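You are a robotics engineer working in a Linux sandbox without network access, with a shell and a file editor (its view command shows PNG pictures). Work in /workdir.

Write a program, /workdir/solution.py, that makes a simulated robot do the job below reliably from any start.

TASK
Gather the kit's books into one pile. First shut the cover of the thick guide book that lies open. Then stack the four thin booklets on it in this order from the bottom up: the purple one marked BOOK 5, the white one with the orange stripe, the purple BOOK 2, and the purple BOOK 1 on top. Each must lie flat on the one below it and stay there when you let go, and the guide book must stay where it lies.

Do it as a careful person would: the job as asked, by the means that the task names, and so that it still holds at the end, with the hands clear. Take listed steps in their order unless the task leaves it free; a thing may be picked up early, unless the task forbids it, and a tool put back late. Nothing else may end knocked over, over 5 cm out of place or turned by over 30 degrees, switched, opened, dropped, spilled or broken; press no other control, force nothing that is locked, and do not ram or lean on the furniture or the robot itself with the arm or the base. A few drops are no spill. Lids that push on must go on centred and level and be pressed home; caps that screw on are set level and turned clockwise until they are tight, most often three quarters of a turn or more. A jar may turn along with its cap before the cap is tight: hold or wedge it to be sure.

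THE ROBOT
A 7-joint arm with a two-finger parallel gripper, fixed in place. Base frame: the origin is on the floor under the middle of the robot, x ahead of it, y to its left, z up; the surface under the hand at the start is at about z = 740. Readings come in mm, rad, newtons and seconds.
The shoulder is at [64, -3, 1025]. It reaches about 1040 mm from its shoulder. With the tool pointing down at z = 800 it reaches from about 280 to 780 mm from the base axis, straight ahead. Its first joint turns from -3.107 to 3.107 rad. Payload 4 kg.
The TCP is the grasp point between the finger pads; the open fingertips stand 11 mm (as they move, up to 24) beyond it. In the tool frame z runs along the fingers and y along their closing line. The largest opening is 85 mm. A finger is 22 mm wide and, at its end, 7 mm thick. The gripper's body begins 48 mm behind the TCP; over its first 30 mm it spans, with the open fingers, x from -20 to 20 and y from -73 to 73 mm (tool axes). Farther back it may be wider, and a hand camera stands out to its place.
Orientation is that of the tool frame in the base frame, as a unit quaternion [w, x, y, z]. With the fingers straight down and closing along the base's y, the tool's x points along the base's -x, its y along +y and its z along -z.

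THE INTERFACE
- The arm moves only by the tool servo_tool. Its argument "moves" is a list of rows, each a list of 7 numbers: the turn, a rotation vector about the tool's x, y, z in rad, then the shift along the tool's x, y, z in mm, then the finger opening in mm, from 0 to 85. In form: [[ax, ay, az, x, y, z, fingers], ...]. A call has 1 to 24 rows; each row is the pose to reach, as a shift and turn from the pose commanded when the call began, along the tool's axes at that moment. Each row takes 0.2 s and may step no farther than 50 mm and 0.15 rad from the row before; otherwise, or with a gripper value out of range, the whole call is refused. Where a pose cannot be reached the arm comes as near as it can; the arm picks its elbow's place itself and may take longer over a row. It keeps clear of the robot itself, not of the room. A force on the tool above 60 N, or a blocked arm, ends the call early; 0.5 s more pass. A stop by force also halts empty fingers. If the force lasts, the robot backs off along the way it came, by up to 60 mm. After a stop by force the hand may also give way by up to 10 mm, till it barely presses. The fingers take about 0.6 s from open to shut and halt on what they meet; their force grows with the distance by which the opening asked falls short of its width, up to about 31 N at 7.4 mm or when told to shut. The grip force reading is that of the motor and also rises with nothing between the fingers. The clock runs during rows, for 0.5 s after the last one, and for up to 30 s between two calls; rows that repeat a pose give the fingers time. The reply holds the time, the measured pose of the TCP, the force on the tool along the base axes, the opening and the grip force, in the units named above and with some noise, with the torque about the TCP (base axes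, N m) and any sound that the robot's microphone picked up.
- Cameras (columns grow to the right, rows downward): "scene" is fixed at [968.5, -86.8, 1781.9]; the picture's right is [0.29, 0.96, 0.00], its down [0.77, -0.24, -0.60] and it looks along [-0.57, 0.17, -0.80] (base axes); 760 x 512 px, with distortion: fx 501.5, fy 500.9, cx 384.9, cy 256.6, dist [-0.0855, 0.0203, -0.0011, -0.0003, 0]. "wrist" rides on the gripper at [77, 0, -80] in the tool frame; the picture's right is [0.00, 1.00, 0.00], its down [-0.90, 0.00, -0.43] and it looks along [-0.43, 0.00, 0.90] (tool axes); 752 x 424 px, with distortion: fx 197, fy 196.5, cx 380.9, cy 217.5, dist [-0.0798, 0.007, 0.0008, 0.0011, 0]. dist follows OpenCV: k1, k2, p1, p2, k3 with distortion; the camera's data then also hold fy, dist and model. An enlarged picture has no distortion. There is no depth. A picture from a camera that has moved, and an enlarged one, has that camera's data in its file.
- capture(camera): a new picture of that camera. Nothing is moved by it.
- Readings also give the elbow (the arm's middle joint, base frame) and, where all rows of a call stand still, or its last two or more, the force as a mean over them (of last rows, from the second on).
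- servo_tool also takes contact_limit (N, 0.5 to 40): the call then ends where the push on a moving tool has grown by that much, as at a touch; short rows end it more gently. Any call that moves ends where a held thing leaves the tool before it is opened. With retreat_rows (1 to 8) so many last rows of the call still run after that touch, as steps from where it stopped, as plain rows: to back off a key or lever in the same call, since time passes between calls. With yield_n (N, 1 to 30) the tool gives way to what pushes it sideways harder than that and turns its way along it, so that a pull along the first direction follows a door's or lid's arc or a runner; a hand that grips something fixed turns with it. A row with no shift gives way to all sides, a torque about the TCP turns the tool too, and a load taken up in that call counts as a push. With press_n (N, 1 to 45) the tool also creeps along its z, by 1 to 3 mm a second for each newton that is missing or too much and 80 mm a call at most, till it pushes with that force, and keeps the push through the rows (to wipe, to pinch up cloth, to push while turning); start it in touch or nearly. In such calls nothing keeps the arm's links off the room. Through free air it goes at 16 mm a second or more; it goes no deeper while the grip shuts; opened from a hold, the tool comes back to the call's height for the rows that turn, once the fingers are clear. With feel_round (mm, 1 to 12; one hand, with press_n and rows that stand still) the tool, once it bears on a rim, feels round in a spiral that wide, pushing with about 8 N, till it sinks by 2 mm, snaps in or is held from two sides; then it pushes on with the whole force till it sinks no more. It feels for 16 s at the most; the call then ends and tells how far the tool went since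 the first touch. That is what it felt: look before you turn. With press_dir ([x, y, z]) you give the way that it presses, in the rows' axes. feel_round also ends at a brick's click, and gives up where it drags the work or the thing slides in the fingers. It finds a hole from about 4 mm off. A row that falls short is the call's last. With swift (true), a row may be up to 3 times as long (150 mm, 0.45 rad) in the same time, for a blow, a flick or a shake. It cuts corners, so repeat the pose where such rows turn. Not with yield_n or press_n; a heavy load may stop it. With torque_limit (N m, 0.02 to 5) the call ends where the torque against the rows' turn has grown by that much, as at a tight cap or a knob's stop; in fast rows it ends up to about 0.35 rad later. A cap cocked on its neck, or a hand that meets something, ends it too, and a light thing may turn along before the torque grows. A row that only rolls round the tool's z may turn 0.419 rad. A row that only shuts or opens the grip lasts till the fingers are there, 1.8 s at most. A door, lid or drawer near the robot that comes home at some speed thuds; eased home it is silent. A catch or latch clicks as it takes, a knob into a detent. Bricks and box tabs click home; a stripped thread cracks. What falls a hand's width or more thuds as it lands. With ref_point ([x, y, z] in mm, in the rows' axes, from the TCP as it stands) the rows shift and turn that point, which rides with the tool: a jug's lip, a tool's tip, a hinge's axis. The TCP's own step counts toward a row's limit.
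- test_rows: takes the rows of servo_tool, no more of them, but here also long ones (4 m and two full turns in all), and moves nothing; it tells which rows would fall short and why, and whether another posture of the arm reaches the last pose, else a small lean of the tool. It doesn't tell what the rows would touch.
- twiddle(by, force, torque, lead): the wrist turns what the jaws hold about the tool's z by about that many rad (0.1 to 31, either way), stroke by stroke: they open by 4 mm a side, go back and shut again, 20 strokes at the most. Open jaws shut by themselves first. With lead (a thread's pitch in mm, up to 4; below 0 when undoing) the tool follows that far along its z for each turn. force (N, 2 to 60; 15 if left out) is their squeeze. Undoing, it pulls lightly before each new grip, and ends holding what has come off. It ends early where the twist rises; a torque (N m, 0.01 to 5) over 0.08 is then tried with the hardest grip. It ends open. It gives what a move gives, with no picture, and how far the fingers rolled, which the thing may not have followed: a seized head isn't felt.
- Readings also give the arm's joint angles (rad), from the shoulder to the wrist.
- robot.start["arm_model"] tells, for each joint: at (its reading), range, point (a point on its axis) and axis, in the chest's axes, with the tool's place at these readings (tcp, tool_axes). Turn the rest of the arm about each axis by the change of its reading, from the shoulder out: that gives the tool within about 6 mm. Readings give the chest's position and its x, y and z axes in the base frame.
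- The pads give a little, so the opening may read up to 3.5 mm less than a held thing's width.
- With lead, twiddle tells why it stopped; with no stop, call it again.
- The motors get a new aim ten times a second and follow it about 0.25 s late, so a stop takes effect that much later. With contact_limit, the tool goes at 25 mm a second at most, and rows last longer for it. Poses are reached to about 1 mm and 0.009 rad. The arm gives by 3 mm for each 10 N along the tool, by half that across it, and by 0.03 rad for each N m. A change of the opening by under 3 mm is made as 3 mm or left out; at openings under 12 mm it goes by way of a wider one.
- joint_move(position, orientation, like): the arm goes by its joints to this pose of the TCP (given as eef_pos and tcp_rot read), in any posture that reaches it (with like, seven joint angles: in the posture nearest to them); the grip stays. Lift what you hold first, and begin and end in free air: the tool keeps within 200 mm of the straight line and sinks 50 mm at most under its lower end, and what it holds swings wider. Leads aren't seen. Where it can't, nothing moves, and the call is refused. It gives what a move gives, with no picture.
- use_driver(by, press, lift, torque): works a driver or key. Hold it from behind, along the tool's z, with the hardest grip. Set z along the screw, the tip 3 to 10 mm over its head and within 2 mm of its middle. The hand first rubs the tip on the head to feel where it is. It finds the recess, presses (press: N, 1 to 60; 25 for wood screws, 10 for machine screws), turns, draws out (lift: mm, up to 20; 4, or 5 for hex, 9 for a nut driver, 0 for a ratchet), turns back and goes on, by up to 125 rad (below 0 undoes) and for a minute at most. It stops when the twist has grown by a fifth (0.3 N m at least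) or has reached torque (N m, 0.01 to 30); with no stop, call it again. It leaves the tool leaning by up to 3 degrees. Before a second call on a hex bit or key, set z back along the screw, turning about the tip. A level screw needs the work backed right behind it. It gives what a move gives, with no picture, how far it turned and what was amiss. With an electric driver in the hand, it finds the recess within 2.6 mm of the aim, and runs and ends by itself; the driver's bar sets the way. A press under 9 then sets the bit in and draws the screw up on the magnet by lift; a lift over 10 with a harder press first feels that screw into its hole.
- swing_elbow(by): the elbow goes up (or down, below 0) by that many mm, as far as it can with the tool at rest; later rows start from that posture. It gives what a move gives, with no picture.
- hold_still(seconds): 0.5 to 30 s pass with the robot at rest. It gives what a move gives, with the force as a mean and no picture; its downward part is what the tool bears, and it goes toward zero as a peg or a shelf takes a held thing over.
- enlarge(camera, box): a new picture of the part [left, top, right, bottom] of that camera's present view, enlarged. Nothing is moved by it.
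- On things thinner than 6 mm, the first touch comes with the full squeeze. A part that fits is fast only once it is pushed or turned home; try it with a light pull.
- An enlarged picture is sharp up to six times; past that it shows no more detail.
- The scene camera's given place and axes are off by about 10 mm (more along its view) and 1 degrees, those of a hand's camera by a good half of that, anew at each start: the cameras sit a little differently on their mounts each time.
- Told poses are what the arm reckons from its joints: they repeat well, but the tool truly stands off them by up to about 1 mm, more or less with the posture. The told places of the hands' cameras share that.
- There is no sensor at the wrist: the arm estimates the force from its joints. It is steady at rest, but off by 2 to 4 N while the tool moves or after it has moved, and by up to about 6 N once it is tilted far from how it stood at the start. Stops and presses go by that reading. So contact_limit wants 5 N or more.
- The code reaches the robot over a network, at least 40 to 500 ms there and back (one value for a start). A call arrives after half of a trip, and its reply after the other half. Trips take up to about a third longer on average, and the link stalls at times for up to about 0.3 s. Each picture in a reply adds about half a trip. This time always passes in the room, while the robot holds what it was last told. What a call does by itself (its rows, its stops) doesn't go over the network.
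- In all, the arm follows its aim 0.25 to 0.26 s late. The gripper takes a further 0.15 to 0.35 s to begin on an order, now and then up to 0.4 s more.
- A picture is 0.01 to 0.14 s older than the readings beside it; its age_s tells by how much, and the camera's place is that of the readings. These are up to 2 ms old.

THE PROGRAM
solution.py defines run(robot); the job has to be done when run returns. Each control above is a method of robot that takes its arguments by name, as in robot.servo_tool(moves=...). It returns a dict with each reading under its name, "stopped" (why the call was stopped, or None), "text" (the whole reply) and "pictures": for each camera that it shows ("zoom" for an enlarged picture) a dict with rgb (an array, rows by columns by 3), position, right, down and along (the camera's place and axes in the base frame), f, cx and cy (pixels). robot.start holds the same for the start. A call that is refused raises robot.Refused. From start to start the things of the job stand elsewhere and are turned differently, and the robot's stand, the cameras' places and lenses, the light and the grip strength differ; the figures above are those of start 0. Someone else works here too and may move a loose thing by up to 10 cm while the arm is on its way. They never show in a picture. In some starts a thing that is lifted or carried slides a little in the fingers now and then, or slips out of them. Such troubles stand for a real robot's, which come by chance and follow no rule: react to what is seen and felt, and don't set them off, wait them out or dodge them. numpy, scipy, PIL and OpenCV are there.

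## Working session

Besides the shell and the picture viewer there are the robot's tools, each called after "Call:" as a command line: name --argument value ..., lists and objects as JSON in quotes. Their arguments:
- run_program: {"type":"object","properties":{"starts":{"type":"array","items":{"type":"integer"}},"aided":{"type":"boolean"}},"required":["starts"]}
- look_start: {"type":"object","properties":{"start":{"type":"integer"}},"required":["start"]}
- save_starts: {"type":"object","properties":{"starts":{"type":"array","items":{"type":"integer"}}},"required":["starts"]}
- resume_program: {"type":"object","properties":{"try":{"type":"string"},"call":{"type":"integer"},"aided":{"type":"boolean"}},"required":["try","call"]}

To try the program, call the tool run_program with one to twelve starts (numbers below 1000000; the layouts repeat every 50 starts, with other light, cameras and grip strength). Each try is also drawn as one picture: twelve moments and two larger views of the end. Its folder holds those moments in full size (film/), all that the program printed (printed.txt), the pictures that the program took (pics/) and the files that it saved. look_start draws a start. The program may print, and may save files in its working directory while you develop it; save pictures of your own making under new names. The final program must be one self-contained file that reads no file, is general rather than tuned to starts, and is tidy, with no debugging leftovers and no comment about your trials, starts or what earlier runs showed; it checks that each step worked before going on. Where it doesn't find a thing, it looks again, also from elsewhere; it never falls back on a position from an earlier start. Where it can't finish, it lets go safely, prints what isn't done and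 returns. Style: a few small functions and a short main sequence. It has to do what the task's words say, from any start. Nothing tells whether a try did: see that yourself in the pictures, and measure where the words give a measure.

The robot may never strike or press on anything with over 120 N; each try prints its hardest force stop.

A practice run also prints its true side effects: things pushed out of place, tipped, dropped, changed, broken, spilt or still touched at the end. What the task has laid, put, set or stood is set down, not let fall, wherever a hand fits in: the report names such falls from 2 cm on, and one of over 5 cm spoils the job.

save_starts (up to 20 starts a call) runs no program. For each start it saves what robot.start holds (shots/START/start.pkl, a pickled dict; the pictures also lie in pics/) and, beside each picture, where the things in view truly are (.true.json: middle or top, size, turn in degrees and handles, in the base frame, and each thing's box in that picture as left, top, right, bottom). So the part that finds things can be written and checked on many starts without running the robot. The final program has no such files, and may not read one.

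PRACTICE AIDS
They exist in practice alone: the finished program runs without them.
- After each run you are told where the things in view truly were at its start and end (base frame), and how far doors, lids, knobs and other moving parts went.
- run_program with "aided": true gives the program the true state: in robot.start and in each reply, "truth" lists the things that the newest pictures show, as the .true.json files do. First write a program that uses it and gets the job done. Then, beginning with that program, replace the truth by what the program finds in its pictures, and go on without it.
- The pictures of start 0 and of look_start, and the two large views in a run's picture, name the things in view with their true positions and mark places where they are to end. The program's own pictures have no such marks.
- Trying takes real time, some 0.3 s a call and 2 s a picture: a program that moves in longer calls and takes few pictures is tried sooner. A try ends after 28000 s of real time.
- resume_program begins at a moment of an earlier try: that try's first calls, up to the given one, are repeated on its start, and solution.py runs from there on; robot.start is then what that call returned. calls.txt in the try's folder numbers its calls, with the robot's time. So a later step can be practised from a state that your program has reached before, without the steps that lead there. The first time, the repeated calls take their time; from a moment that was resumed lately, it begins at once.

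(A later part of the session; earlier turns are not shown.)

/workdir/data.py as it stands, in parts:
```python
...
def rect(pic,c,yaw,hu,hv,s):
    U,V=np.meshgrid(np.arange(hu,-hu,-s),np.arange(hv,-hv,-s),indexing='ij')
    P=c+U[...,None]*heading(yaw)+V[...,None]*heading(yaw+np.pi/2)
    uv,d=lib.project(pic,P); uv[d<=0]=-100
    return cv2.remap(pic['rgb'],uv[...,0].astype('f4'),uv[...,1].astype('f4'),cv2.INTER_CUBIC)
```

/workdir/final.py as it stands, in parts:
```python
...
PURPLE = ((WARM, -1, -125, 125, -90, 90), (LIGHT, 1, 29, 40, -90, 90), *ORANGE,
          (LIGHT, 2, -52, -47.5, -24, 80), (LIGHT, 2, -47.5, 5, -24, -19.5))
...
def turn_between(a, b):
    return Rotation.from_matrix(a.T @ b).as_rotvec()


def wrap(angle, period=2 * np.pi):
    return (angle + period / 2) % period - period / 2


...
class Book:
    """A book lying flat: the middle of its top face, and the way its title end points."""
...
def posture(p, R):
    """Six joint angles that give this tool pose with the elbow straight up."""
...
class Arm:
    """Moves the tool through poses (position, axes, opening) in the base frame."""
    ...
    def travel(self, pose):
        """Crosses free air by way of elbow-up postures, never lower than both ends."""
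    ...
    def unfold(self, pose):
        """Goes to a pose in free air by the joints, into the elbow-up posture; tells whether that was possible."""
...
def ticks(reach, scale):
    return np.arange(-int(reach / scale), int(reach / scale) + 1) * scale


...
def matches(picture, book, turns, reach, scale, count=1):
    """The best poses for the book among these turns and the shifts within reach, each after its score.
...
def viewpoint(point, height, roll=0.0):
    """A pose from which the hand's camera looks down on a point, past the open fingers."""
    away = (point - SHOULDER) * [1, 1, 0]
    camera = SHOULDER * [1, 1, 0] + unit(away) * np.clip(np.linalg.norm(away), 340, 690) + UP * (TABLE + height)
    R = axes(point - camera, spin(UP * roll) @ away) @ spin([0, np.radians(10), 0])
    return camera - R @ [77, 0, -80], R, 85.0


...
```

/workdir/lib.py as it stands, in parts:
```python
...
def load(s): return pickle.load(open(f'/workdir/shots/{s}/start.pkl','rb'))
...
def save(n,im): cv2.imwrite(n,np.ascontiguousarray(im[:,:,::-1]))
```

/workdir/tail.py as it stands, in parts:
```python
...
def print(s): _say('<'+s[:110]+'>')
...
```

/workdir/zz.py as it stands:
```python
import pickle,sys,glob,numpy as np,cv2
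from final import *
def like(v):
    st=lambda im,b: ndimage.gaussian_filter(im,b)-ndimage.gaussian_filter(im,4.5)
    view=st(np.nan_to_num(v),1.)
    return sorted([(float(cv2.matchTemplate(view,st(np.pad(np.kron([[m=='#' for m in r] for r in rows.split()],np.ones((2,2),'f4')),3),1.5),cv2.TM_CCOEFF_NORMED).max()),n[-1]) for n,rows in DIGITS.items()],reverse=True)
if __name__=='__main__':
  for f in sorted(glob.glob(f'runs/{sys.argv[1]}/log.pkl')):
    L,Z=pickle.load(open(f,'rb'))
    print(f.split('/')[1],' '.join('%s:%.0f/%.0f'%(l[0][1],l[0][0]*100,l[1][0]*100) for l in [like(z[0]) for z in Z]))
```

Call:
run_program --starts '[19,20,21,22,23,24,25,26,28,29,31,32]'

```text
start 19: the program ran to its end; ended at 442 s after 156 calls; force stops 0; side effects: none; picture: runs/028_start19/film.png
truly, at the start (base frame, mm): guide book cover middle [267.0, -341.0, 772.0], turned to 175.0 degrees (shut 0.0, open 175.0); plan booklet middle [501.0, -42.0, 743.0], turned 88.0 degrees; assembly guide book middle [476.0, -354.0, 751.0], turned -4.0 degrees; plan booklet middle [497.0, 273.0, 743.0], turned -85.0 degrees; plan booklet middle [490.0, 480.0, 743.0], turned -90.0 degrees; plan booklet middle [490.0, 670.0, 743.0], turned -90.0 degrees
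truly, at the end (base frame, mm): guide book cover middle [476.0, -355.0, 763.0], turned to -0.0 degrees (shut 0.0, open 175.0); assembly guide book middle [476.0, -355.0, 751.0], turned -3.0 degrees; plan booklet middle [483.0, -363.0, 773.0], turned 179.0 degrees; plan booklet middle [473.0, -355.0, 778.0], turned 176.0 degrees; plan booklet middle [476.0, -362.0, 784.0], turned 176.0 degrees; finished parts tray middle [720.0, -140.0, 754.0], turned -90.0 degrees; spare nut bag middle [621.0, -602.0, 749.0], turned -90.0 degrees; plate cleaner spray trigger middle [850.0, -190.0, 920.0], turned to -0.0 degrees (shut 0.0, open 20.0)
truly, parts that move: guide book cover turns from 0 (shut) to 175 (open) degrees: 175 at the start, -0 to 175 on the way, -0 at the end; plate cleaner spray trigger turns from 0 (shut) to 20 (open) degrees: -0 at the start, -0 to -0 on the way, -0 at the end; foot block jaw slides from 0 (shut) to 3 (open) mm: 3 at the start, 3 to 3 on the way, 3 at the end; parts scale tare button slides from 0 (shut) to 2 (open) mm: -0 at the start, -0 to -0 on the way, -0 at the end
n7 edge 381.5 err[ 8 -7  3] [0 2 0] [-2 -2 0] 
5: [0 0 0] slide -40 80 [2 0 0] lift a28 s-48 t-92 [-4 -15 -2^] 
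t: [0 0 0] slide -35 -60 [0 0 0] lift a0 s-20 t-98 [8 -8 3^] 
2: [0 0 0] slide -29 -230 <BOOK 2: it has been moved> [20 -58 11] slide -51 -90 [-2 2 0] lift a0 s-20 t-105 [-4 -8 0^] 
1: [0 2 0] slide -29 -420 [4 48 9] lift a0 s-20 t-102 [0 -15 0^] <The guide is shut and the four booklets are stacked on it.> t439

start 20: the program ran to its end; ended at 412 s after 157 calls; force stops 0; side effects: none; picture: runs/028_start20/film.png
truly, at the start (base frame, mm): guide book cover middle [450.0, -480.0, 772.0], turned to 175.0 degrees (shut 0.0, open 175.0); plan booklet middle [461.0, 16.0, 743.0], turned -180.0 degrees; assembly guide book middle [450.0, -270.0, 751.0], turned 90.0 degrees; plan booklet middle [440.0, 290.0, 743.0], turned -90.0 degrees; plan booklet middle [440.0, 480.0, 743.0], turned -90.0 degrees; plan booklet middle [440.0, 670.0, 743.0], turned -90.0 degrees; large steel nut middle [627.0, 355.0, 747.0], turned -52.0 degrees; large steel nut middle [633.0, 337.0, 747.0], turned -36.0 degrees; short steel rod middle [616.0, 175.0, 745.0], turned -55.0 degrees; large steel nut middle [641.0, 298.0, 747.0], turned -76.0 degrees
truly, at the end (base frame, mm): guide book cover middle [450.0, -270.0, 763.0], turned to -0.0 degrees (shut 0.0, open 175.0); plan booklet middle [453.0, -274.0, 767.0], turned 91.0 degrees; assembly guide book middle [450.0, -270.0, 751.0], turned 90.0 degrees; plan booklet middle [449.0, -270.0, 773.0], turned -90.0 degrees; plan booklet middle [444.0, -269.0, 778.0], turned -89.0 degrees; plan booklet middle [452.0, -270.0, 784.0], turned -89.0 degrees; finished parts tray middle [670.0, -140.0, 754.0], turned -90.0 degrees; sponge middle [665.0, 15.0, 756.0]
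truly, parts that move: guide book cover turns from 0 (shut) to 175 (open) degrees: 175 at the start, -0 to 175 on the way, -0 at the end; parts scale tare button slides from 0 (shut) to 2 (open) mm: -0 at the start, -0 to -0 on the way, -0 at the end; plate cleaner spray trigger turns from 0 (shut) to 20 (open) degrees: -0 at the start, -0 to -0 on the way, -0 at the end
n7 edge 329.2 err[7 0 2] [0 0 0] [0 -2 0] 
5: [0 -3 0] slide -86 10 [0 0 0] lift a46 s-48 t-90 [3 -14 2^] 
t: [0 0 0] slide -29 -350 [0 0 0] lift a-28 s48 t0 [8 2 0^] 
2: [0 0 0] slide -29 -540 [-2 28 -2] lift a-56 s48 t2 [4 2 0^] 
1: [0 0 0] slide -29 -730 [5 268 -2] slideR -4 -260 [-2 0 0] lift a-28 s48 t2 [12 0 0^] <The guide is shut and the four booklets are stacked on it.> t411

start 21: the program ran to its end; ended at 403 s after 158 calls; force stops 0; side effects: none; picture: runs/028_start21/film.png
truly, at the start (base frame, mm): guide book cover middle [400.0, -480.0, 772.0], turned to 175.0 degrees (shut 0.0, open 175.0); plan booklet middle [396.0, -38.0, 743.0], turned -99.0 degrees; assembly guide book middle [400.0, -270.0, 751.0], turned 90.0 degrees; plan booklet middle [390.0, 290.0, 743.0], turned -90.0 degrees; plan booklet middle [390.0, 480.0, 743.0], turned -90.0 degrees; plan booklet middle [390.0, 670.0, 743.0], turned -90.0 degrees
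truly, at the end (base frame, mm): guide book cover middle [400.0, -270.0, 763.0], turned to -0.0 degrees (shut 0.0, open 175.0); plan booklet middle [397.0, -270.0, 767.0], turned -90.0 degrees; assembly guide book middle [400.0, -270.0, 751.0], turned 90.0 degrees; plan booklet middle [393.0, -271.0, 773.0], turned -90.0 degrees; plan booklet middle [399.0, -271.0, 778.0], turned -89.0 degrees; plan booklet middle [393.0, -273.0, 784.0], turned -90.0 degrees; finished parts tray middle [620.0, -140.0, 754.0], turned -90.0 degrees; plate cleaner spray trigger middle [750.0, -190.0, 920.0], turned to -0.0 degrees (shut 0.0, open 20.0); sponge middle [615.0, 15.0, 756.0]
truly, parts that move: guide book cover turns from 0 (shut) to 175 (open) degrees: 175 at the start, -0 to 175 on the way, -0 at the end; plate cleaner spray trigger turns from 0 (shut) to 20 (open) degrees: -0 at the start, -0 to -0 on the way, -0 at the end; parts scale tare button slides from 0 (shut) to 2 (open) mm: -0 at the start, -0 to -0 on the way, -0 at the end
? n7 edge 281.6 err[-3  3 -6] [-2 0 0] [2 -2 0] 
5: [0 0 0] NUDGE -35 -0 9 [-34 -2 6] lift a-56 s48 t3 [4 0 1^] 
t: [0 -2 0] slide -28 -350 [0 0 0] lift a-28 s48 t0 [2 0 0^] 
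2: [0 -2 0] slide -28 -540 [0 24 -1] lift a-56 s48 t1 [8 0 0^] 
1: [2 -2 0] slide -30 -730 [0 246 4] slideR -2 -240 [-2 -2 -0] lift a-28 s48 t-4 [2 -2 0^] <The guide is shut and the four booklets are stacked on it.> t401

start 22: the program ran to its end; ended at 426 s after 165 calls; force stops 0; side effects: none; picture: runs/028_start22/film.png
truly, at the start (base frame, mm): guide book cover middle [500.0, -530.0, 772.0], turned to 175.0 degrees (shut 0.0, open 175.0); plan booklet middle [496.0, -88.0, 743.0], turned -98.0 degrees; assembly guide book middle [500.0, -320.0, 751.0], turned 90.0 degrees; plan booklet middle [490.0, 240.0, 743.0], turned -90.0 degrees; plan booklet middle [490.0, 430.0, 743.0], turned -90.0 degrees; plan booklet middle [490.0, 620.0, 743.0], turned -90.0 degrees
truly, at the end (base frame, mm): guide book cover middle [500.0, -320.0, 763.0], turned to -0.0 degrees (shut 0.0, open 175.0); plan booklet middle [502.0, -321.0, 767.0], turned -90.0 degrees; assembly guide book middle [500.0, -320.0, 751.0], turned 90.0 degrees; plan booklet middle [500.0, -319.0, 773.0], turned -91.0 degrees; plan booklet middle [499.0, -320.0, 778.0], turned -91.0 degrees; plan booklet middle [499.0, -318.0, 784.0], turned -90.0 degrees; finished parts tray middle [720.0, -190.0, 754.0], turned -90.0 degrees; plate cleaner spray trigger middle [850.0, -240.0, 920.0], turned to -0.0 degrees (shut 0.0, open 20.0); sponge middle [715.0, -35.0, 756.0]
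truly, parts that move: guide book cover turns from 0 (shut) to 175 (open) degrees: 175 at the start, -0 to 175 on the way, -0 at the end; plate cleaner spray trigger turns from 0 (shut) to 20 (open) degrees: -0 at the start, -0 to -0 on the way, -0 at the end; foot block jaw slides from 0 (shut) to 3 (open) mm: 3 at the start, 3 to 3 on the way, 3 at the end; parts scale tare button slides from 0 (shut) to 2 (open) mm: -0 at the start, -0 to -0 on the way, -0 at the end
n7 edge 380.1 err[ 6 -2 -4] [0 0 0] [0 0 0] 
5: [0 0 0] slide -34 0 <BOOK 5: it has been moved> [13 45 5] slide -49 -60 [0 0 0] lift a0 s48 t3 [12 -2 0^] 
t: [0 0 0] slide -30 -350 [2 5 0] lift a0 s48 t0 [6 -1 0^] 
2: [0 2 0] slide -30 -540 [0 28 0] lift a0 s48 t0 [8 -0 -1^] 
1: [2 0 0] slide -31 -730 [-2 290 0] slideR 2 -290 [0 8 0] lift a0 s48 t0 [8 2 0^] <The guide is shut and the four booklets are stacked on it.> t424

start 23: the program ran to its end; ended at 465 s after 193 calls; force stops 0; side effects: none; picture: runs/028_start23/film.png
truly, at the start (base frame, mm): guide book cover middle [450.0, -430.0, 772.0], turned to 175.0 degrees (shut 0.0, open 175.0); plan booklet middle [440.0, 40.0, 743.0], turned -90.0 degrees; assembly guide book middle [450.0, -220.0, 751.0], turned 90.0 degrees; plan booklet middle [451.0, 280.0, 743.0], turned -84.0 degrees; plan booklet middle [440.0, 530.0, 743.0], turned -90.0 degrees; plan booklet middle [440.0, 720.0, 743.0], turned -90.0 degrees
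truly, at the end (base frame, mm): guide book cover middle [450.0, -220.0, 763.0], turned to -0.0 degrees (shut 0.0, open 175.0); plan booklet middle [442.0, -220.0, 767.0], turned -90.0 degrees; assembly guide book middle [450.0, -220.0, 751.0], turned 90.0 degrees; plan booklet middle [459.0, -225.0, 773.0], turned -92.0 degrees; plan booklet middle [445.0, -218.0, 778.0], turned -90.0 degrees; plan booklet middle [444.0, -221.0, 784.0], turned -90.0 degrees; finished parts tray middle [670.0, -90.0, 754.0], turned -90.0 degrees; plate cleaner spray trigger middle [800.0, -140.0, 920.0], turned to -0.0 degrees (shut 0.0, open 20.0); sponge middle [665.0, 65.0, 756.0]
truly, parts that move: guide book cover turns from 0 (shut) to 175 (open) degrees: 175 at the start, -0 to 175 on the way, -0 at the end; plate cleaner spray trigger turns from 0 (shut) to 20 (open) degrees: -0 at the start, -0 to -0 on the way, -0 at the end; parts scale tare button slides from 0 (shut) to 2 (open) mm: -0 at the start, -0 to -0 on the way, -0 at the end; dryer dial turns from -45 (shut) to 45 (open) degrees: -45 at the start, -45 to -45 on the way, -45 at the end; orange pulley bearing slides from 0 (shut) to 6 (open) mm: 0 at the start, 0 to 0 on the way, 0 at the end
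n7 edge 333.2 err[ 1 -1  4] [0 2 0] [0 0 0] 
5: [-2 -2 0] slide -25 -50 [2 2 0] lift a-56 s48 t0 [0 2 0^] 
t: [0 0 0] slide -44 -270 [2 3 -7] slideR 6 -20 [0 2 0] lift a-56 s48 t0 [16 -5 -2^] 
2: [0 0 0] slide -25 -540 [0 28 -1] slideR 1 -20 [0 0 -1] lift a-56 s48 t2 [3 2 0^] 
1: [2 0 0] slide -27 -730 [2 270 -5] NUDGE -2 -0 5 <BOOK 1: it has been moved> [50 25 0] NUDGE -52 -0 4 [-50 0 3] slideR -1 -290 [0 0 -0] lift a-56 s48 t2 [2 0 0^] <The guide is shut and the four booklets are stacked on it.> t463

start 24: the program ran to its end; ended at 370 s after 147 calls; force stops 0; side effects: none; picture: runs/028_start24/film.png
truly, at the start (base frame, mm): guide book cover middle [243.0, -357.0, 772.0], turned to 175.0 degrees (shut 0.0, open 175.0); plan booklet middle [474.0, -38.0, 743.0], turned 3.0 degrees; assembly guide book middle [452.0, -342.0, 751.0], turned 4.0 degrees; plan booklet middle [440.0, 290.0, 743.0], turned -90.0 degrees; plan booklet middle [440.0, 480.0, 743.0], turned -90.0 degrees; plan booklet middle [440.0, 670.0, 743.0], turned -90.0 degrees
truly, at the end (base frame, mm): guide book cover middle [452.0, -343.0, 763.0], turned to -0.0 degrees (shut 0.0, open 175.0); plan booklet middle [445.0, -342.0, 767.0], turned 5.0 degrees; assembly guide book middle [452.0, -343.0, 751.0], turned 5.0 degrees; plan booklet middle [451.0, -334.0, 773.0], turned -176.0 degrees; plan booklet middle [450.0, -335.0, 778.0], turned -176.0 degrees; plan booklet middle [452.0, -343.0, 784.0], turned -175.0 degrees; finished parts tray middle [670.0, -140.0, 754.0], turned -90.0 degrees; plate cleaner spray trigger middle [800.0, -190.0, 920.0], turned to -0.0 degrees (shut 0.0, open 20.0); spare nut bag middle [571.0, -602.0, 749.0],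 turned -90.0 degrees; orange pulley bag middle [652.0, -582.0, 751.0], turned -89.0 degrees
truly, parts that move: guide book cover turns from 0 (shut) to 175 (open) degrees: 175 at the start, -0 to 175 on the way, -0 at the end; plate cleaner spray trigger turns from 0 (shut) to 20 (open) degrees: -0 at the start, -0 to -0 on the way, -0 at the end; parts scale tare button slides from 0 (shut) to 2 (open) mm: -0 at the start, -0 to -0 on the way, -0 at the end; foot block jaw slides from 0 (shut) to 3 (open) mm: 3 at the start, 3 to 3 on the way, 3 at the end
n7 edge 331.2 err[ 6 -2  4] [0 2 -0] [0 -2 0] 
5: [0 0 -0] slide -100 -10 [2 -2 0] lift a-46 s48 t2 [2 2 0^] 
t: [0 0 0] slide -29 -170 [-2 2 2] lift a0 s-48 t-87 [0 0 -0^] 
2: [0 2 0] slide -29 -360 [3 8 5] lift a0 s-48 t-91 [-0 -2 -0^] 
1: [0 0 0] slide -29 -550 [3 34 -3] lift a0 s-35 t-82 [2 -8 0^] <The guide is shut and the four booklets are stacked on it.> t369

start 25: the program ran to its end; ended at 472 s after 168 calls; force stops 0; side effects: none; picture: runs/028_start25/film.png
truly, at the start (base frame, mm): guide book cover middle [400.0, -430.0, 772.0], turned to 175.0 degrees (shut 0.0, open 175.0); plan booklet middle [389.0, 100.0, 743.0], turned -86.0 degrees; assembly guide book middle [400.0, -220.0, 751.0], turned 90.0 degrees; plan booklet middle [390.0, 340.0, 743.0], turned -90.0 degrees; plan booklet middle [390.0, 530.0, 743.0], turned -90.0 degrees; plan booklet middle [390.0, 720.0, 743.0], turned -90.0 degrees
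truly, at the end (base frame, mm): guide book cover middle [400.0, -220.0, 763.0], turned to -0.0 degrees (shut 0.0, open 175.0); plan booklet middle [408.0, -221.0, 767.0], turned -89.0 degrees; assembly guide book middle [400.0, -220.0, 751.0], turned 90.0 degrees; plan booklet middle [405.0, -221.0, 773.0], turned -90.0 degrees; plan booklet middle [405.0, -221.0, 778.0], turned -90.0 degrees; plan booklet middle [401.0, -220.0, 784.0], turned -88.0 degrees; finished parts tray middle [620.0, -90.0, 754.0], turned -90.0 degrees; plate cleaner spray trigger middle [750.0, -140.0, 920.0], turned to -0.0 degrees (shut 0.0, open 20.0); sponge middle [615.0, 65.0, 756.0]
truly, parts that move: guide book cover turns from 0 (shut) to 175 (open) degrees: 175 at the start, -0 to 175 on the way, -0 at the end; plate cleaner spray trigger turns from 0 (shut) to 20 (open) degrees: -0 at the start, -0 to -0 on the way, -0 at the end; parts scale tare button slides from 0 (shut) to 2 (open) mm: -0 at the start, -0 to -0 on the way, -0 at the end
n7 edge 281.1 err[-4  1  0] [0 0 0] [0 -2 0] 
5: [0 0 0] slide -31 -100 [0 5 9] lift a-28 s48 t-13 [16 2 1^] 
t: [0 0 0] slide -27 -350 [0 14 8] lift a-28 s48 t-8 [14 0 0^] 
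2: [0 0 0] slide -27 -540 [3 200 0] slideR -3 -200 [-2 2 0] lift a-56 s48 t0 [14 2 0^] 
1: [0 0 0] slide -27 -730 [-4 282 0] slideR 4 -280 [2 2 0] lift a-56 s48 t0 [10 2 2^] <The guide is shut and the four booklets are stacked on it.> t470

start 26: the program ran to its end; ended at 468 s after 194 calls; force stops 0; side effects: none; picture: runs/028_start26/film.png
truly, at the start (base frame, mm): guide book cover middle [450.0, -480.0, 772.0], turned to 175.0 degrees (shut 0.0, open 175.0); plan booklet middle [440.0, -10.0, 743.0], turned -90.0 degrees; assembly guide book middle [450.0, -270.0, 751.0], turned 90.0 degrees; plan booklet middle [440.0, 228.0, 743.0], turned 78.0 degrees; plan booklet middle [440.0, 480.0, 743.0], turned -90.0 degrees; plan booklet middle [440.0, 670.0, 743.0], turned -90.0 degrees
truly, at the end (base frame, mm): guide book cover middle [450.0, -270.0, 763.0], turned to -0.0 degrees (shut 0.0, open 175.0); plan booklet middle [451.0, -270.0, 767.0], turned -89.0 degrees; assembly guide book middle [450.0, -270.0, 751.0], turned 90.0 degrees; plan booklet middle [450.0, -271.0, 773.0], turned 90.0 degrees; plan booklet middle [449.0, -270.0, 778.0], turned -90.0 degrees; plan booklet middle [449.0, -272.0, 784.0], turned -89.0 degrees; finished parts tray middle [670.0, -140.0, 754.0], turned -90.0 degrees; plate cleaner spray trigger middle [800.0, -190.0, 920.0], turned to -0.0 degrees (shut 0.0, open 20.0); sponge middle [665.0, 15.0, 756.0]
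truly, parts that move: guide book cover turns from 0 (shut) to 175 (open) degrees: 175 at the start, -0 to 175 on the way, -0 at the end; plate cleaner spray trigger turns from 0 (shut) to 20 (open) degrees: -0 at the start, -0 to -0 on the way, -0 at the end; parts scale tare button slides from 0 (shut) to 2 (open) mm: -0 at the start, -0 to -0 on the way, -0 at the end; foot block jaw slides from 0 (shut) to 3 (open) mm: 3 at the start, 3 to 3 on the way, 3 at the end
? n7 edge 331.9 err[3 3 2] [0 -2 0] [0 0 0] 
5: [2 0 0] slide -30 -50 [0 0 0] lift a-28 s48 t0 [12 2 0^] 
t: [0 2 0] NUDGE -30 -0 12 [-28 -2 5] NUDGE -1 -0 7 [-2 0 4] slide 3 -280 [2 8 3] lift a-28 s48 t0 [10 0 0^+] 
2: [0 4 0] slide -28 -540 [4 148 0] slideR -4 -150 [0 150 0] slideR 0 -150 [0 -2 0] lift a-28 s48 t0 [10 2 0^] 
1: [0 2 0] slide -28 -730 [2 208 0] slideR -2 -210 [0 2 0] lift a-28 s48 t0 [8 -2 1^] <The guide is shut and the four booklets are stacked on it.> t466

start 28: the program ran to its end; ended at 422 s after 167 calls; force stops 0; side effects: none; picture: runs/028_start28/film.png
truly, at the start (base frame, mm): guide book cover middle [500.0, -480.0, 772.0], turned to 175.0 degrees (shut 0.0, open 175.0); plan booklet middle [528.0, 16.0, 743.0], turned -13.0 degrees; assembly guide book middle [500.0, -270.0, 751.0], turned 90.0 degrees; plan booklet middle [490.0, 290.0, 743.0], turned -90.0 degrees; plan booklet middle [490.0, 480.0, 743.0], turned -90.0 degrees; plan booklet middle [490.0, 670.0, 743.0], turned -90.0 degrees
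truly, at the end (base frame, mm): guide book cover middle [500.0, -270.0, 763.0], turned to -0.0 degrees (shut 0.0, open 175.0); plan booklet middle [502.0, -276.0, 767.0], turned -90.0 degrees; assembly guide book middle [500.0, -270.0, 751.0], turned 90.0 degrees; plan booklet middle [503.0, -270.0, 773.0], turned -90.0 degrees; plan booklet middle [500.0, -270.0, 778.0], turned -90.0 degrees; plan booklet middle [498.0, -273.0, 784.0], turned -91.0 degrees; finished parts tray middle [720.0, -140.0, 754.0], turned -90.0 degrees; plate cleaner spray trigger middle [850.0, -190.0, 920.0], turned to -0.0 degrees (shut 0.0, open 20.0); sponge middle [715.0, 15.0, 756.0]
truly, parts that move: guide book cover turns from 0 (shut) to 175 (open) degrees: 175 at the start, -0 to 175 on the way, -0 at the end; plate cleaner spray trigger turns from 0 (shut) to 20 (open) degrees: -0 at the start, -0 to -0 on the way, -0 at the end; foot block jaw slides from 0 (shut) to 3 (open) mm: 3 at the start, 3 to 3 on the way, 3 at the end; parts scale tare button slides from 0 (shut) to 2 (open) mm: -0 at the start, -0 to -0 on the way, -0 at the end
? n7 edge 378.7 err[-3  6  8] [0 -2 0] [0 0 0] 
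5: [0 -2 0] slide -106 20 [3 -2 0] lift a0 s-35 t-77 [0 -15 0^] 
t: [0 0 0] slide -31 -350 [0 2 0] lift a0 s48 t0 [12 0 0^] 
2: [0 0 0] slide -31 -540 [0 198 0] slideR -0 -200 [2 2 -1] lift a0 s48 t1 [10 0 0^] 
1: [2 0 0] slide -33 -730 [-2 280 0] slideR 2 -280 [2 4 -2] lift a-28 s48 t2 [6 -4 0^] <The guide is shut and the four booklets are stacked on it.> t420

start 29: the program ran to its end; ended at 531 s after 206 calls; force stops 0; side effects: none; picture: runs/028_start29/film.png
truly, at the start (base frame, mm): guide book cover middle [285.0, -522.0, 772.0], turned to 175.0 degrees (shut 0.0, open 175.0); plan booklet middle [490.0, -260.0, 743.0], turned -90.0 degrees; assembly guide book middle [490.0, -565.0, 751.0], turned -12.0 degrees; plan booklet middle [484.0, -12.0, 743.0], turned -173.0 degrees; plan booklet middle [490.0, 230.0, 743.0], turned -90.0 degrees; plan booklet middle [490.0, 420.0, 743.0], turned -90.0 degrees
truly, at the end (base frame, mm): guide book cover middle [490.0, -565.0, 763.0], turned to -0.0 degrees (shut 0.0, open 175.0); assembly guide book middle [490.0, -565.0, 751.0], turned -12.0 degrees; plan booklet middle [495.0, -569.0, 773.0], turned 167.0 degrees; plan booklet middle [489.0, -561.0, 778.0], turned 169.0 degrees; plan booklet middle [491.0, -559.0, 784.0], turned 169.0 degrees; finished parts tray middle [720.0, -390.0, 754.0], turned -90.0 degrees; plate cleaner spray trigger middle [850.0, -440.0, 920.0], turned to -0.0 degrees (shut 0.0, open 20.0); sponge middle [715.0, -235.0, 756.0]
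truly, parts that move: guide book cover turns from 0 (shut) to 175 (open) degrees: 175 at the start, -0 to 175 on the way, -0 at the end; parts scale tare button slides from 0 (shut) to 2 (open) mm: -0 at the start, -0 to -0 on the way, -0 at the end; plate cleaner spray trigger turns from 0 (shut) to 20 (open) degrees: -0 at the start, -0 to -0 on the way, -0 at the end; foot block jaw slides from 0 (shut) to 3 (open) mm: 3 at the start, 3 to 3 on the way, 3 at the end; dryer dial turns from -45 (shut) to 45 (open) degrees: -45 at the start, -45 to -45 on the way, -45 at the end; orange pulley bearing slides from 0 (shut) to 6 (open) mm: 0 at the start, 0 to 0 on the way, 0 at the end
n7 edge 383.6 err[-3 -4 -3] [-2 2 0] [0 -2 0] 
5: [0 -2 0] slide -28 -30 [0 2 0] lift a0 s48 t-102 [-0 5 1^+] 
t: [0 0 0] slide -57 -240 [2 4 11] lift a0 s-5 t-30 [15 -5 -1^] 
2: [0 -0 0] slide -26 -520 [2 4 -0] lift a0 s48 t-101 ? ? [-2 -2 1^++++++] 
1: [0 0 0] slide -26 -710 ? [3 276 -3+] slideR -3 -280 [-2 6 0] lift a0 s48 t-99 [0 -2 0^] <The guide is shut and the four booklets are stacked on it.> t529

start 31: the program ran to its end; ended at 383 s after 157 calls; force stops 0; side effects: none; picture: runs/028_start31/film.png
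truly, at the start (base frame, mm): guide book cover middle [228.0, -241.0, 772.0], turned to 175.0 degrees (shut 0.0, open 175.0); plan booklet middle [445.0, 21.0, 743.0], turned -79.0 degrees; assembly guide book middle [433.0, -283.0, 751.0], turned -12.0 degrees; plan booklet middle [448.0, 269.0, 743.0], turned 88.0 degrees; plan booklet middle [440.0, 480.0, 743.0], turned -90.0 degrees; plan booklet middle [440.0, 670.0, 743.0], turned -90.0 degrees; plate cleaner spray trigger middle [800.0, -190.0, 920.0], turned to -0.0 degrees (shut 0.0, open 20.0)
truly, at the end (base frame, mm): guide book cover middle [433.0, -283.0, 763.0], turned to -0.0 degrees (shut 0.0, open 175.0); plan booklet middle [435.0, -291.0, 767.0], turned 169.0 degrees; assembly guide book middle [433.0, -283.0, 751.0], turned -12.0 degrees; plan booklet middle [433.0, -286.0, 773.0], turned -12.0 degrees; plan booklet middle [434.0, -286.0, 778.0], turned 168.0 degrees; plan booklet middle [435.0, -287.0, 784.0], turned 168.0 degrees; finished parts tray middle [670.0, -140.0, 754.0], turned -90.0 degrees; plate cleaner spray trigger middle [800.0, -190.0, 920.0], turned to -0.0 degrees (shut 0.0, open 20.0); sponge middle [665.0, 15.0, 756.0]
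truly, parts that move: guide book cover turns from 0 (shut) to 175 (open) degrees: 175 at the start, -0 to 175 on the way, -0 at the end; plate cleaner spray trigger turns from 0 (shut) to 20 (open) degrees: -0 at the start, -0 to -0 on the way, -0 at the end; parts scale tare button slides from 0 (shut) to 2 (open) mm: -0 at the start, -0 to -0 on the way, -0 at the end; foot block jaw slides from 0 (shut) to 3 (open) mm: 3 at the start, 3 to 3 on the way, 3 at the end
? n7 edge 331.5 err[-8  0 13] [-2 0 -0] [0 0 0] 
5: [0 -2 0] NUDGE -34 -0 -11 [-30 2 -7] slide -2 40 [2 -4 0] lift a28 s-48 t-106 [2 -16 0^] 
t: [0 0 0] slide -39 -160 [2 7 5] lift a0 s-48 t-105 [-2 -12 -1^] 
2: [0 0 0] slide -30 -360 [0 -2 -4] lift a0 s-35 t-97 [-0 -12 0^] 
1: [0 0 0] slide -30 -550 [2 35 0] lift a0 s-35 t-102 [0 -12 -0^] <The guide is shut and the four booklets are stacked on it.> t381

start 32: the program ran to its end; ended at 487 s after 168 calls; force stops 0; side effects: none; picture: runs/028_start32/film.png
truly, at the start (base frame, mm): guide book cover middle [450.0, -480.0, 772.0], turned to 175.0 degrees (shut 0.0, open 175.0); plan booklet middle [457.0, -22.0, 743.0], turned 85.0 degrees; assembly guide book middle [450.0, -270.0, 751.0], turned 90.0 degrees; plan booklet middle [440.0, 290.0, 743.0], turned -90.0 degrees; plan booklet middle [440.0, 480.0, 743.0], turned -90.0 degrees; plan booklet middle [440.0, 670.0, 743.0], turned -90.0 degrees; plate cleaner spray trigger middle [800.0, -190.0, 920.0], turned to -0.0 degrees (shut 0.0, open 20.0); sponge middle [665.0, 15.0, 756.0]; finished parts tray middle [670.0, -140.0, 754.0], turned -90.0 degrees
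truly, at the end (base frame, mm): guide book cover middle [450.0, -270.0, 763.0], turned to -0.0 degrees (shut 0.0, open 175.0); plan booklet middle [455.0, -268.0, 767.0], turned 91.0 degrees; assembly guide book middle [450.0, -270.0, 751.0], turned 90.0 degrees; plan booklet middle [456.0, -269.0, 773.0], turned -89.0 degrees; plan booklet middle [454.0, -268.0, 778.0], turned -89.0 degrees; plan booklet middle [452.0, -269.0, 784.0], turned -90.0 degrees; finished parts tray middle [670.0, -140.0, 754.0], turned -90.0 degrees; plate cleaner spray trigger middle [800.0, -190.0, 920.0], turned to -0.0 degrees (shut 0.0, open 20.0); sponge middle [665.0, 15.0, 756.0]
truly, parts that move: guide book cover turns from 0 (shut) to 175 (open) degrees: 175 at the start, -0 to 175 on the way, -0 at the end; plate cleaner spray trigger turns from 0 (shut) to 20 (open) degrees: -0 at the start, -0 to -0 on the way, -0 at the end; parts scale tare button slides from 0 (shut) to 2 (open) mm: -0 at the start, -0 to -0 on the way, -0 at the end; foot block jaw slides from 0 (shut) to 3 (open) mm: 3 at the start, 3 to 3 on the way, 3 at the end
? n7 edge 332.7 err[ 2  3 -7] [-2 0 0] [0 0 0] 
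5: [2 -2 0] slide -41 -20 [2 0 -1] lift a-56 s48 t6 [10 2 2^] 
t: [0 -2 0] slide -27 -350 [4 100 -1] slideR -3 -90 [-2 2 0] lift a-28 s48 t1 [15 2 1^+] 
2: [0 0 0] slide -27 -540 [4 25 0] lift a-56 s48 t0 [12 2 2^] 
1: [0 0 0] slide -27 -730 [0 218 -1] slideR 0 -210 [0 2 1] lift a-28 s48 t0 [12 2 0^] <The guide is shut and the four booklets are stacked on it.> t484
```

```bash
cd /workdir; cat > t10.py <<'EOF'
import pickle,numpy as np,cv2,lib,data,sys
from final import *
ims=[]
for run in sys.argv[1:]:
    L,Z=pickle.load(open(f'runs/{run}/log.pkl','rb'))
    for i,d in enumerate(L):
        if 'found' in d and i>8 and 'found' not in L[i-1] and L[i-1]['pic']['position'][2]>1050 and d['found']['name']!='guide':
            b=Book(**d['found']); j=i-1
            while 'found' not in L[j-1] and L[j-1]['pic']['position'][2]>1050: j-=1
            if 'found' in L[j-1] and L[j-1]['found']['name']=='guide' and j==i-1: continue
            for k in range(j,i+1):
                p=L[k]['pic']; r=matches(p,b,np.arange(0,360,5),(160,320),5.,3 if b.pattern==PURPLE else 1)
                print(run,b.name,k,np.round(p['position']),'at true %.2f'%matches(p,b,ticks(2,.5),(9,9),1.5)[0][0],[(round(float(s),2),round(np.linalg.norm(c.centre-b.centre)),round(np.degrees(wrap(c.yaw-b.yaw)))) for s,c in r])
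                ims.append(data.rect(p,b.centre,b.yaw,180,140,1.2))
ims+= [ims[0]*0]*(-len(ims)%7)
lib.save('my/t.png',np.vstack([np.hstack(ims[a:a+7]) for a in range(0,len(ims),7)]))
EOF
python t10.py 028_start29 028_start26 028_start32; python zz.py 028_start29
```

```text
028_start29 BOOK 5 15 [ 438. -543. 1092.] at true 0.47 [(0.24, 16, 0), (0.1, 171, 0), (0.09, 162, 170)]
028_start29 BOOK 5 16 [ 492. -382. 1083.] at true 0.69 [(0.5, 0, 0), (0.16, 167, -180), (0.14, 142, 175)]
028_start29 BOOK 2 26 [ 440. -543. 1102.] at true 0.51 [(0.29, 5, 0), (0.12, 165, 0), (0.11, 157, -95)]
028_start29 BOOK 2 27 [ 442. -545. 1195.] at true 0.53 [(0.32, 5, 0), (0.14, 165, 0), (0.11, 154, -85)]
028_start29 BOOK 2 28 [ 425. -581. 1082.] at true 0.72 [(0.53, 0, 0), (0.16, 198, 100), (0.13, 140, -180)]
028_start29 BOOK 2 29 [ 489. -172. 1082.] at true 0.73 [(0.5, 0, 0), (0.17, 150, 95), (0.16, 140, -180)]
028_start29 BOOK 2 30 [ 357. -618. 1079.] at true 0.31 [(0.24, 0, 0), (0.15, 199, 105), (0.12, 146, 90)]
028_start29 BOOK 2 31 [ 489.   46. 1082.] at true 0.73 [(0.55, 5, 0), (0.28, 166, -180), (0.16, 136, -180)]
028_start29 BOOK 2 32 [ 495. -491. 1085.] at true 0.73 [(0.57, 0, 0), (0.18, 172, -180), (0.15, 150, -90)]
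028_start29 BOOK 1 35 [ 463. -283. 1083.] at true 0.81 [(0.6, 0, 0), (0.13, 141, -180), (0.12, 141, -175)]
028_start29 BOOK 1 36 [ 462. -115. 1083.] at true 0.84 [(0.64, 0, 0), (0.12, 141, -180), (0.12, 142, -180)]
028_start26 white booklet 24 [ 442. -277. 1079.] at true 0.49 [(0.44, 5, 0)]
028_start26 white booklet 25 [ 443. -106. 1080.] at true 0.56 [(0.4, 0, 0)]
028_start32 white booklet 22 [ 440. -272. 1088.] at true 0.40 [(0.38, 5, 0)]
028_start32 white booklet 23 [ 441. -104. 1088.] at true 0.56 [(0.42, 0, 0)]
028_start29 1:96/53 2:94/52 5:94/45 5:92/44 5:93/45 5:93/44 2:93/52 2:93/52 5:0/0 1:45/31 2:92/52 1:97/52 2:31/31 1:96/52 1:95/53 1:95/53
```

View /workdir/my/t.png

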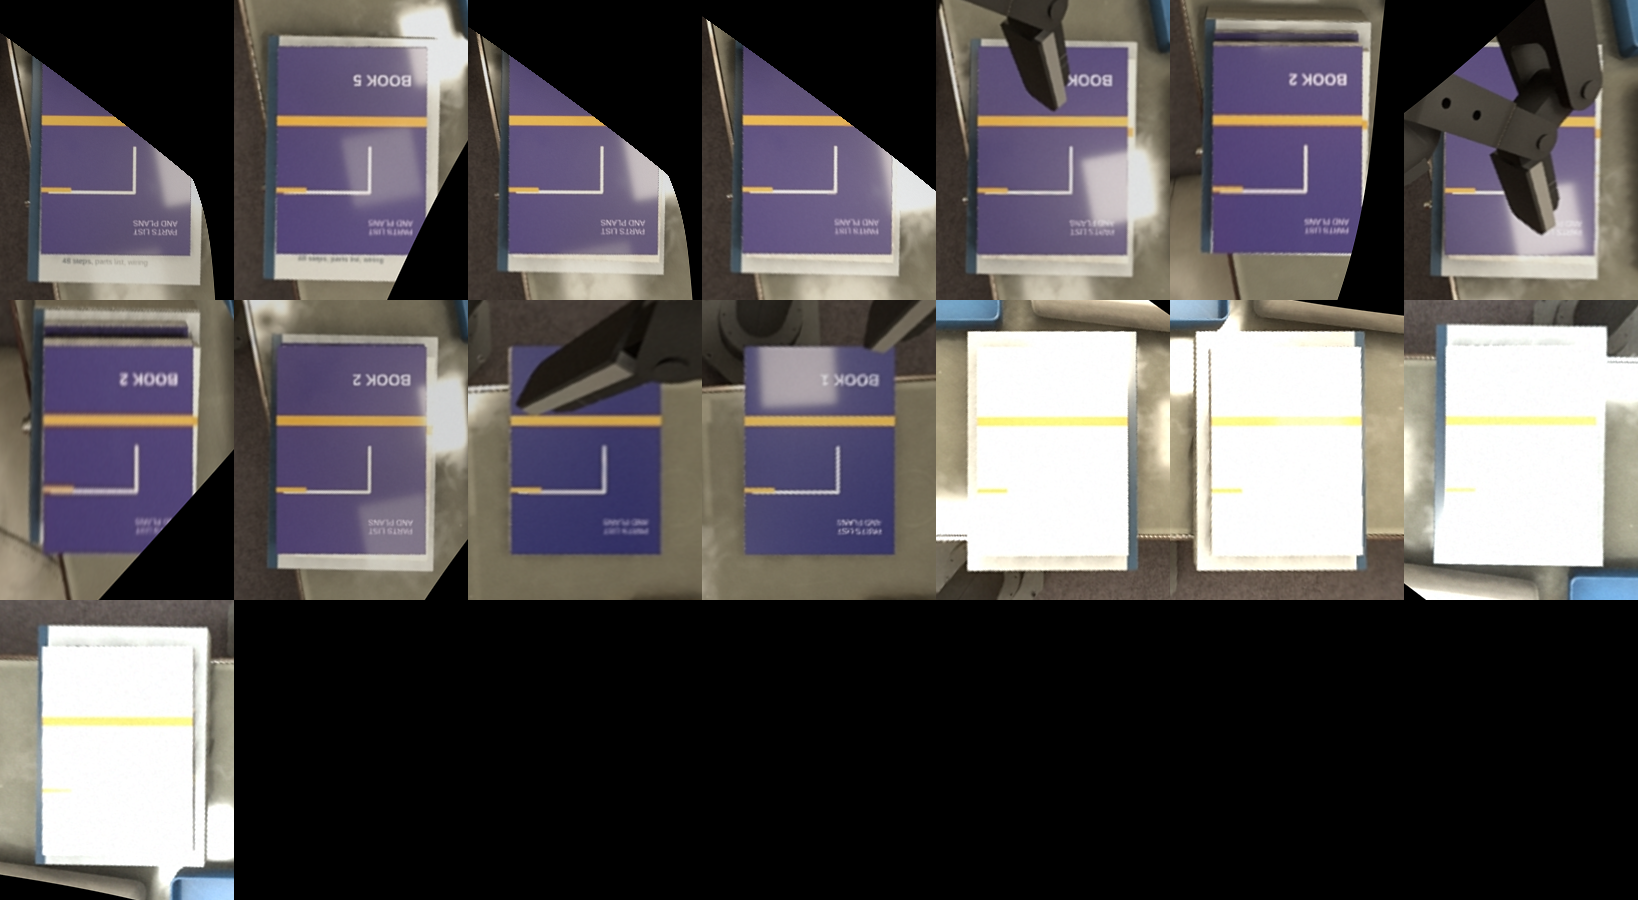

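```bash
cd /workdir; ls runs/028_start29/pics | grep wrist.png | tr '\n' ' '; echo; cat runs/028_start29/calls.txt | sed -n 45,66p | tr '\n' ';'; cat final.py > solution.py; cat >> solution.py <<'EOF'

def run(robot):
    arm=Arm(robot)
    print(np.round(arm.p),np.round(arm.reply['joint angles'],2),np.round(posture(arm.p,arm.R),2),arm.reply['elbow'])
    pose=viewpoint(np.array([490,-565,770.]),340); print(np.round(pose[0]),np.round(posture(*pose[:2]),2))
    try: arm.travel(pose)
    except Stopped as e: print(e)
    print(np.round(arm.p),np.round(arm.reply['joint angles'],2),np.round(turn_between(arm.R,pose[1]),2),arm.reply['text'])
    print(arm.unfold(pose),np.round(arm.p),np.round(arm.reply['joint angles'],2),np.round(turn_between(arm.R,pose[1]),2))
EOF
```

```text
000_wrist.png 004_wrist.png 007_wrist.png 010_wrist.png 013_wrist.png 017_wrist.png 022_wrist.png 026_wrist.png 029_wrist.png 032_wrist.png 044_wrist.png 045_wrist.png 047_wrist.png 054_wrist.png 058_wrist.png 065_wrist.png 089_wrist.png 096_wrist.png 099_wrist.png 104_wrist.png 108_wrist.png 112_wrist.png 124_wrist.png 128_wrist.png 134_wrist.png 139_wrist.png 144_wrist.png 166_wrist.png 173_wrist.png 179_wrist.png 182_wrist.png 185_wrist.png 193_wrist.png 195_wrist.png 199_wrist.png 205_wrist.png 209_wrist.png 212_wrist.png 218_wrist.png 222_wrist.png 227_wrist.png 242_wrist.png 
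45 140.1 s enlarge;46 147.1 s servo_tool;47 151.2 s servo_tool;48 152.3 s servo_tool;49 152.4 s capture;50 154.7 s servo_tool;51 157.6 s servo_tool;52 159.4 s servo_tool;53 167.0 s servo_tool;54 168.5 s servo_tool;55 171.0 s servo_tool;56 172.8 s servo_tool;57 173.7 s servo_tool;58 174.6 s servo_tool;59 175.9 s servo_tool;60 177.2 s servo_tool;61 178.3 s servo_tool;62 179.4 s servo_tool;63 180.7 s servo_tool;64 184.9 s servo_tool;65 186.1 s servo_tool;66 187.2 s servo_tool;
```

Call:
resume_program --try "runs/028_start29" --call 60

```text
start 29: the program ran to its end; ended at 198 s after 2 calls; force stops 0; side effects: booklet tipped; booklet on the floor; picture: runs/029_start29/film.png
truly, at the start (base frame, mm): guide book cover middle [285.0, -522.0, 772.0], turned to 175.0 degrees (shut 0.0, open 175.0); plan booklet middle [490.0, -260.0, 743.0], turned -90.0 degrees; assembly guide book middle [490.0, -565.0, 751.0], turned -12.0 degrees; plan booklet middle [484.0, -12.0, 743.0], turned -173.0 degrees; plan booklet middle [490.0, 230.0, 743.0], turned -90.0 degrees; plan booklet middle [490.0, 420.0, 743.0], turned -90.0 degrees
truly, at the end (base frame, mm): guide book cover middle [490.0, -566.0, 763.0], turned to -0.0 degrees (shut 0.0, open 175.0); plan booklet middle [164.0, -806.0, 3.0], turned -70.0 degrees; assembly guide book middle [490.0, -566.0, 751.0], turned -12.0 degrees; plan booklet middle [484.0, -12.0, 743.0], turned -173.0 degrees; plan booklet middle [490.0, 230.0, 743.0], turned -90.0 degrees; plan booklet middle [490.0, 420.0, 743.0], turned -90.0 degrees; finished parts tray middle [720.0, -390.0, 754.0], turned -90.0 degrees; plate cleaner spray trigger middle [850.0, -440.0, 920.0], turned to -0.0 degrees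 (shut 0.0, open 20.0); sponge middle [715.0, -235.0, 756.0]
truly, parts that move: guide book cover turns from 0 (shut) to 175 (open) degrees: 175 at the start, -0 to 175 on the way, -0 at the end; plate cleaner spray trigger turns from 0 (shut) to 20 (open) degrees: -0 at the start, -0 to -0 on the way, -0 at the end
[ 529. -425.  808.] [-1.31  2.2  -1.84  2.08 -3.06  1.74  0.45] [-0.55  1.    2.11 -2.72  1.11  1.58] [137.0, -335.0, 782.1]
[ 444. -505.  984.] [-0.92  0.65  1.16 -0.    1.09  0.  ]
the arm fell short
[ 281. -565.  918.] [-0.75  2.12 -3.05  1.6  -1.97  2.05  0.98] [0.99 0.07 0.39] time: 181.8
eef_pos: [281.0, -565.4, 918.3]
tcp_rot: [0.471, 0.827, -0.266, -0.154]
wrist_force: [-1.1, -1.0, -0.9]
wrist_torque: [0.05, -0.22, 0.13]
width: 85.0
grip_force: 0.1
joint angles: [-0.754, 2.124, -3.054, 1.602, -1.969, 2.049, 0.976]
elbow: [309.0, -257.9, 804.1]
out of reach, approached as far as the arm can: row 19 (row 19: joint 3, 6 at its end (1 is at the shoulder); short by 6.0 mm and 0.07 rad)
joints allow a turn about the tool's z of: [4.014, -2.094]
chest position: [0.1, -0.1, 1024.9]
chest axes: [[1.0, 0.0, 0.0], [0.0, 1.0, 0.0], [0.0, 0.0, 1.0]]
heard: thud
True [ 444. -505.  984.] [-0.9   0.65  0.04  1.16 -0.03  1.1   0.02] [-0.  0. -0.]
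```

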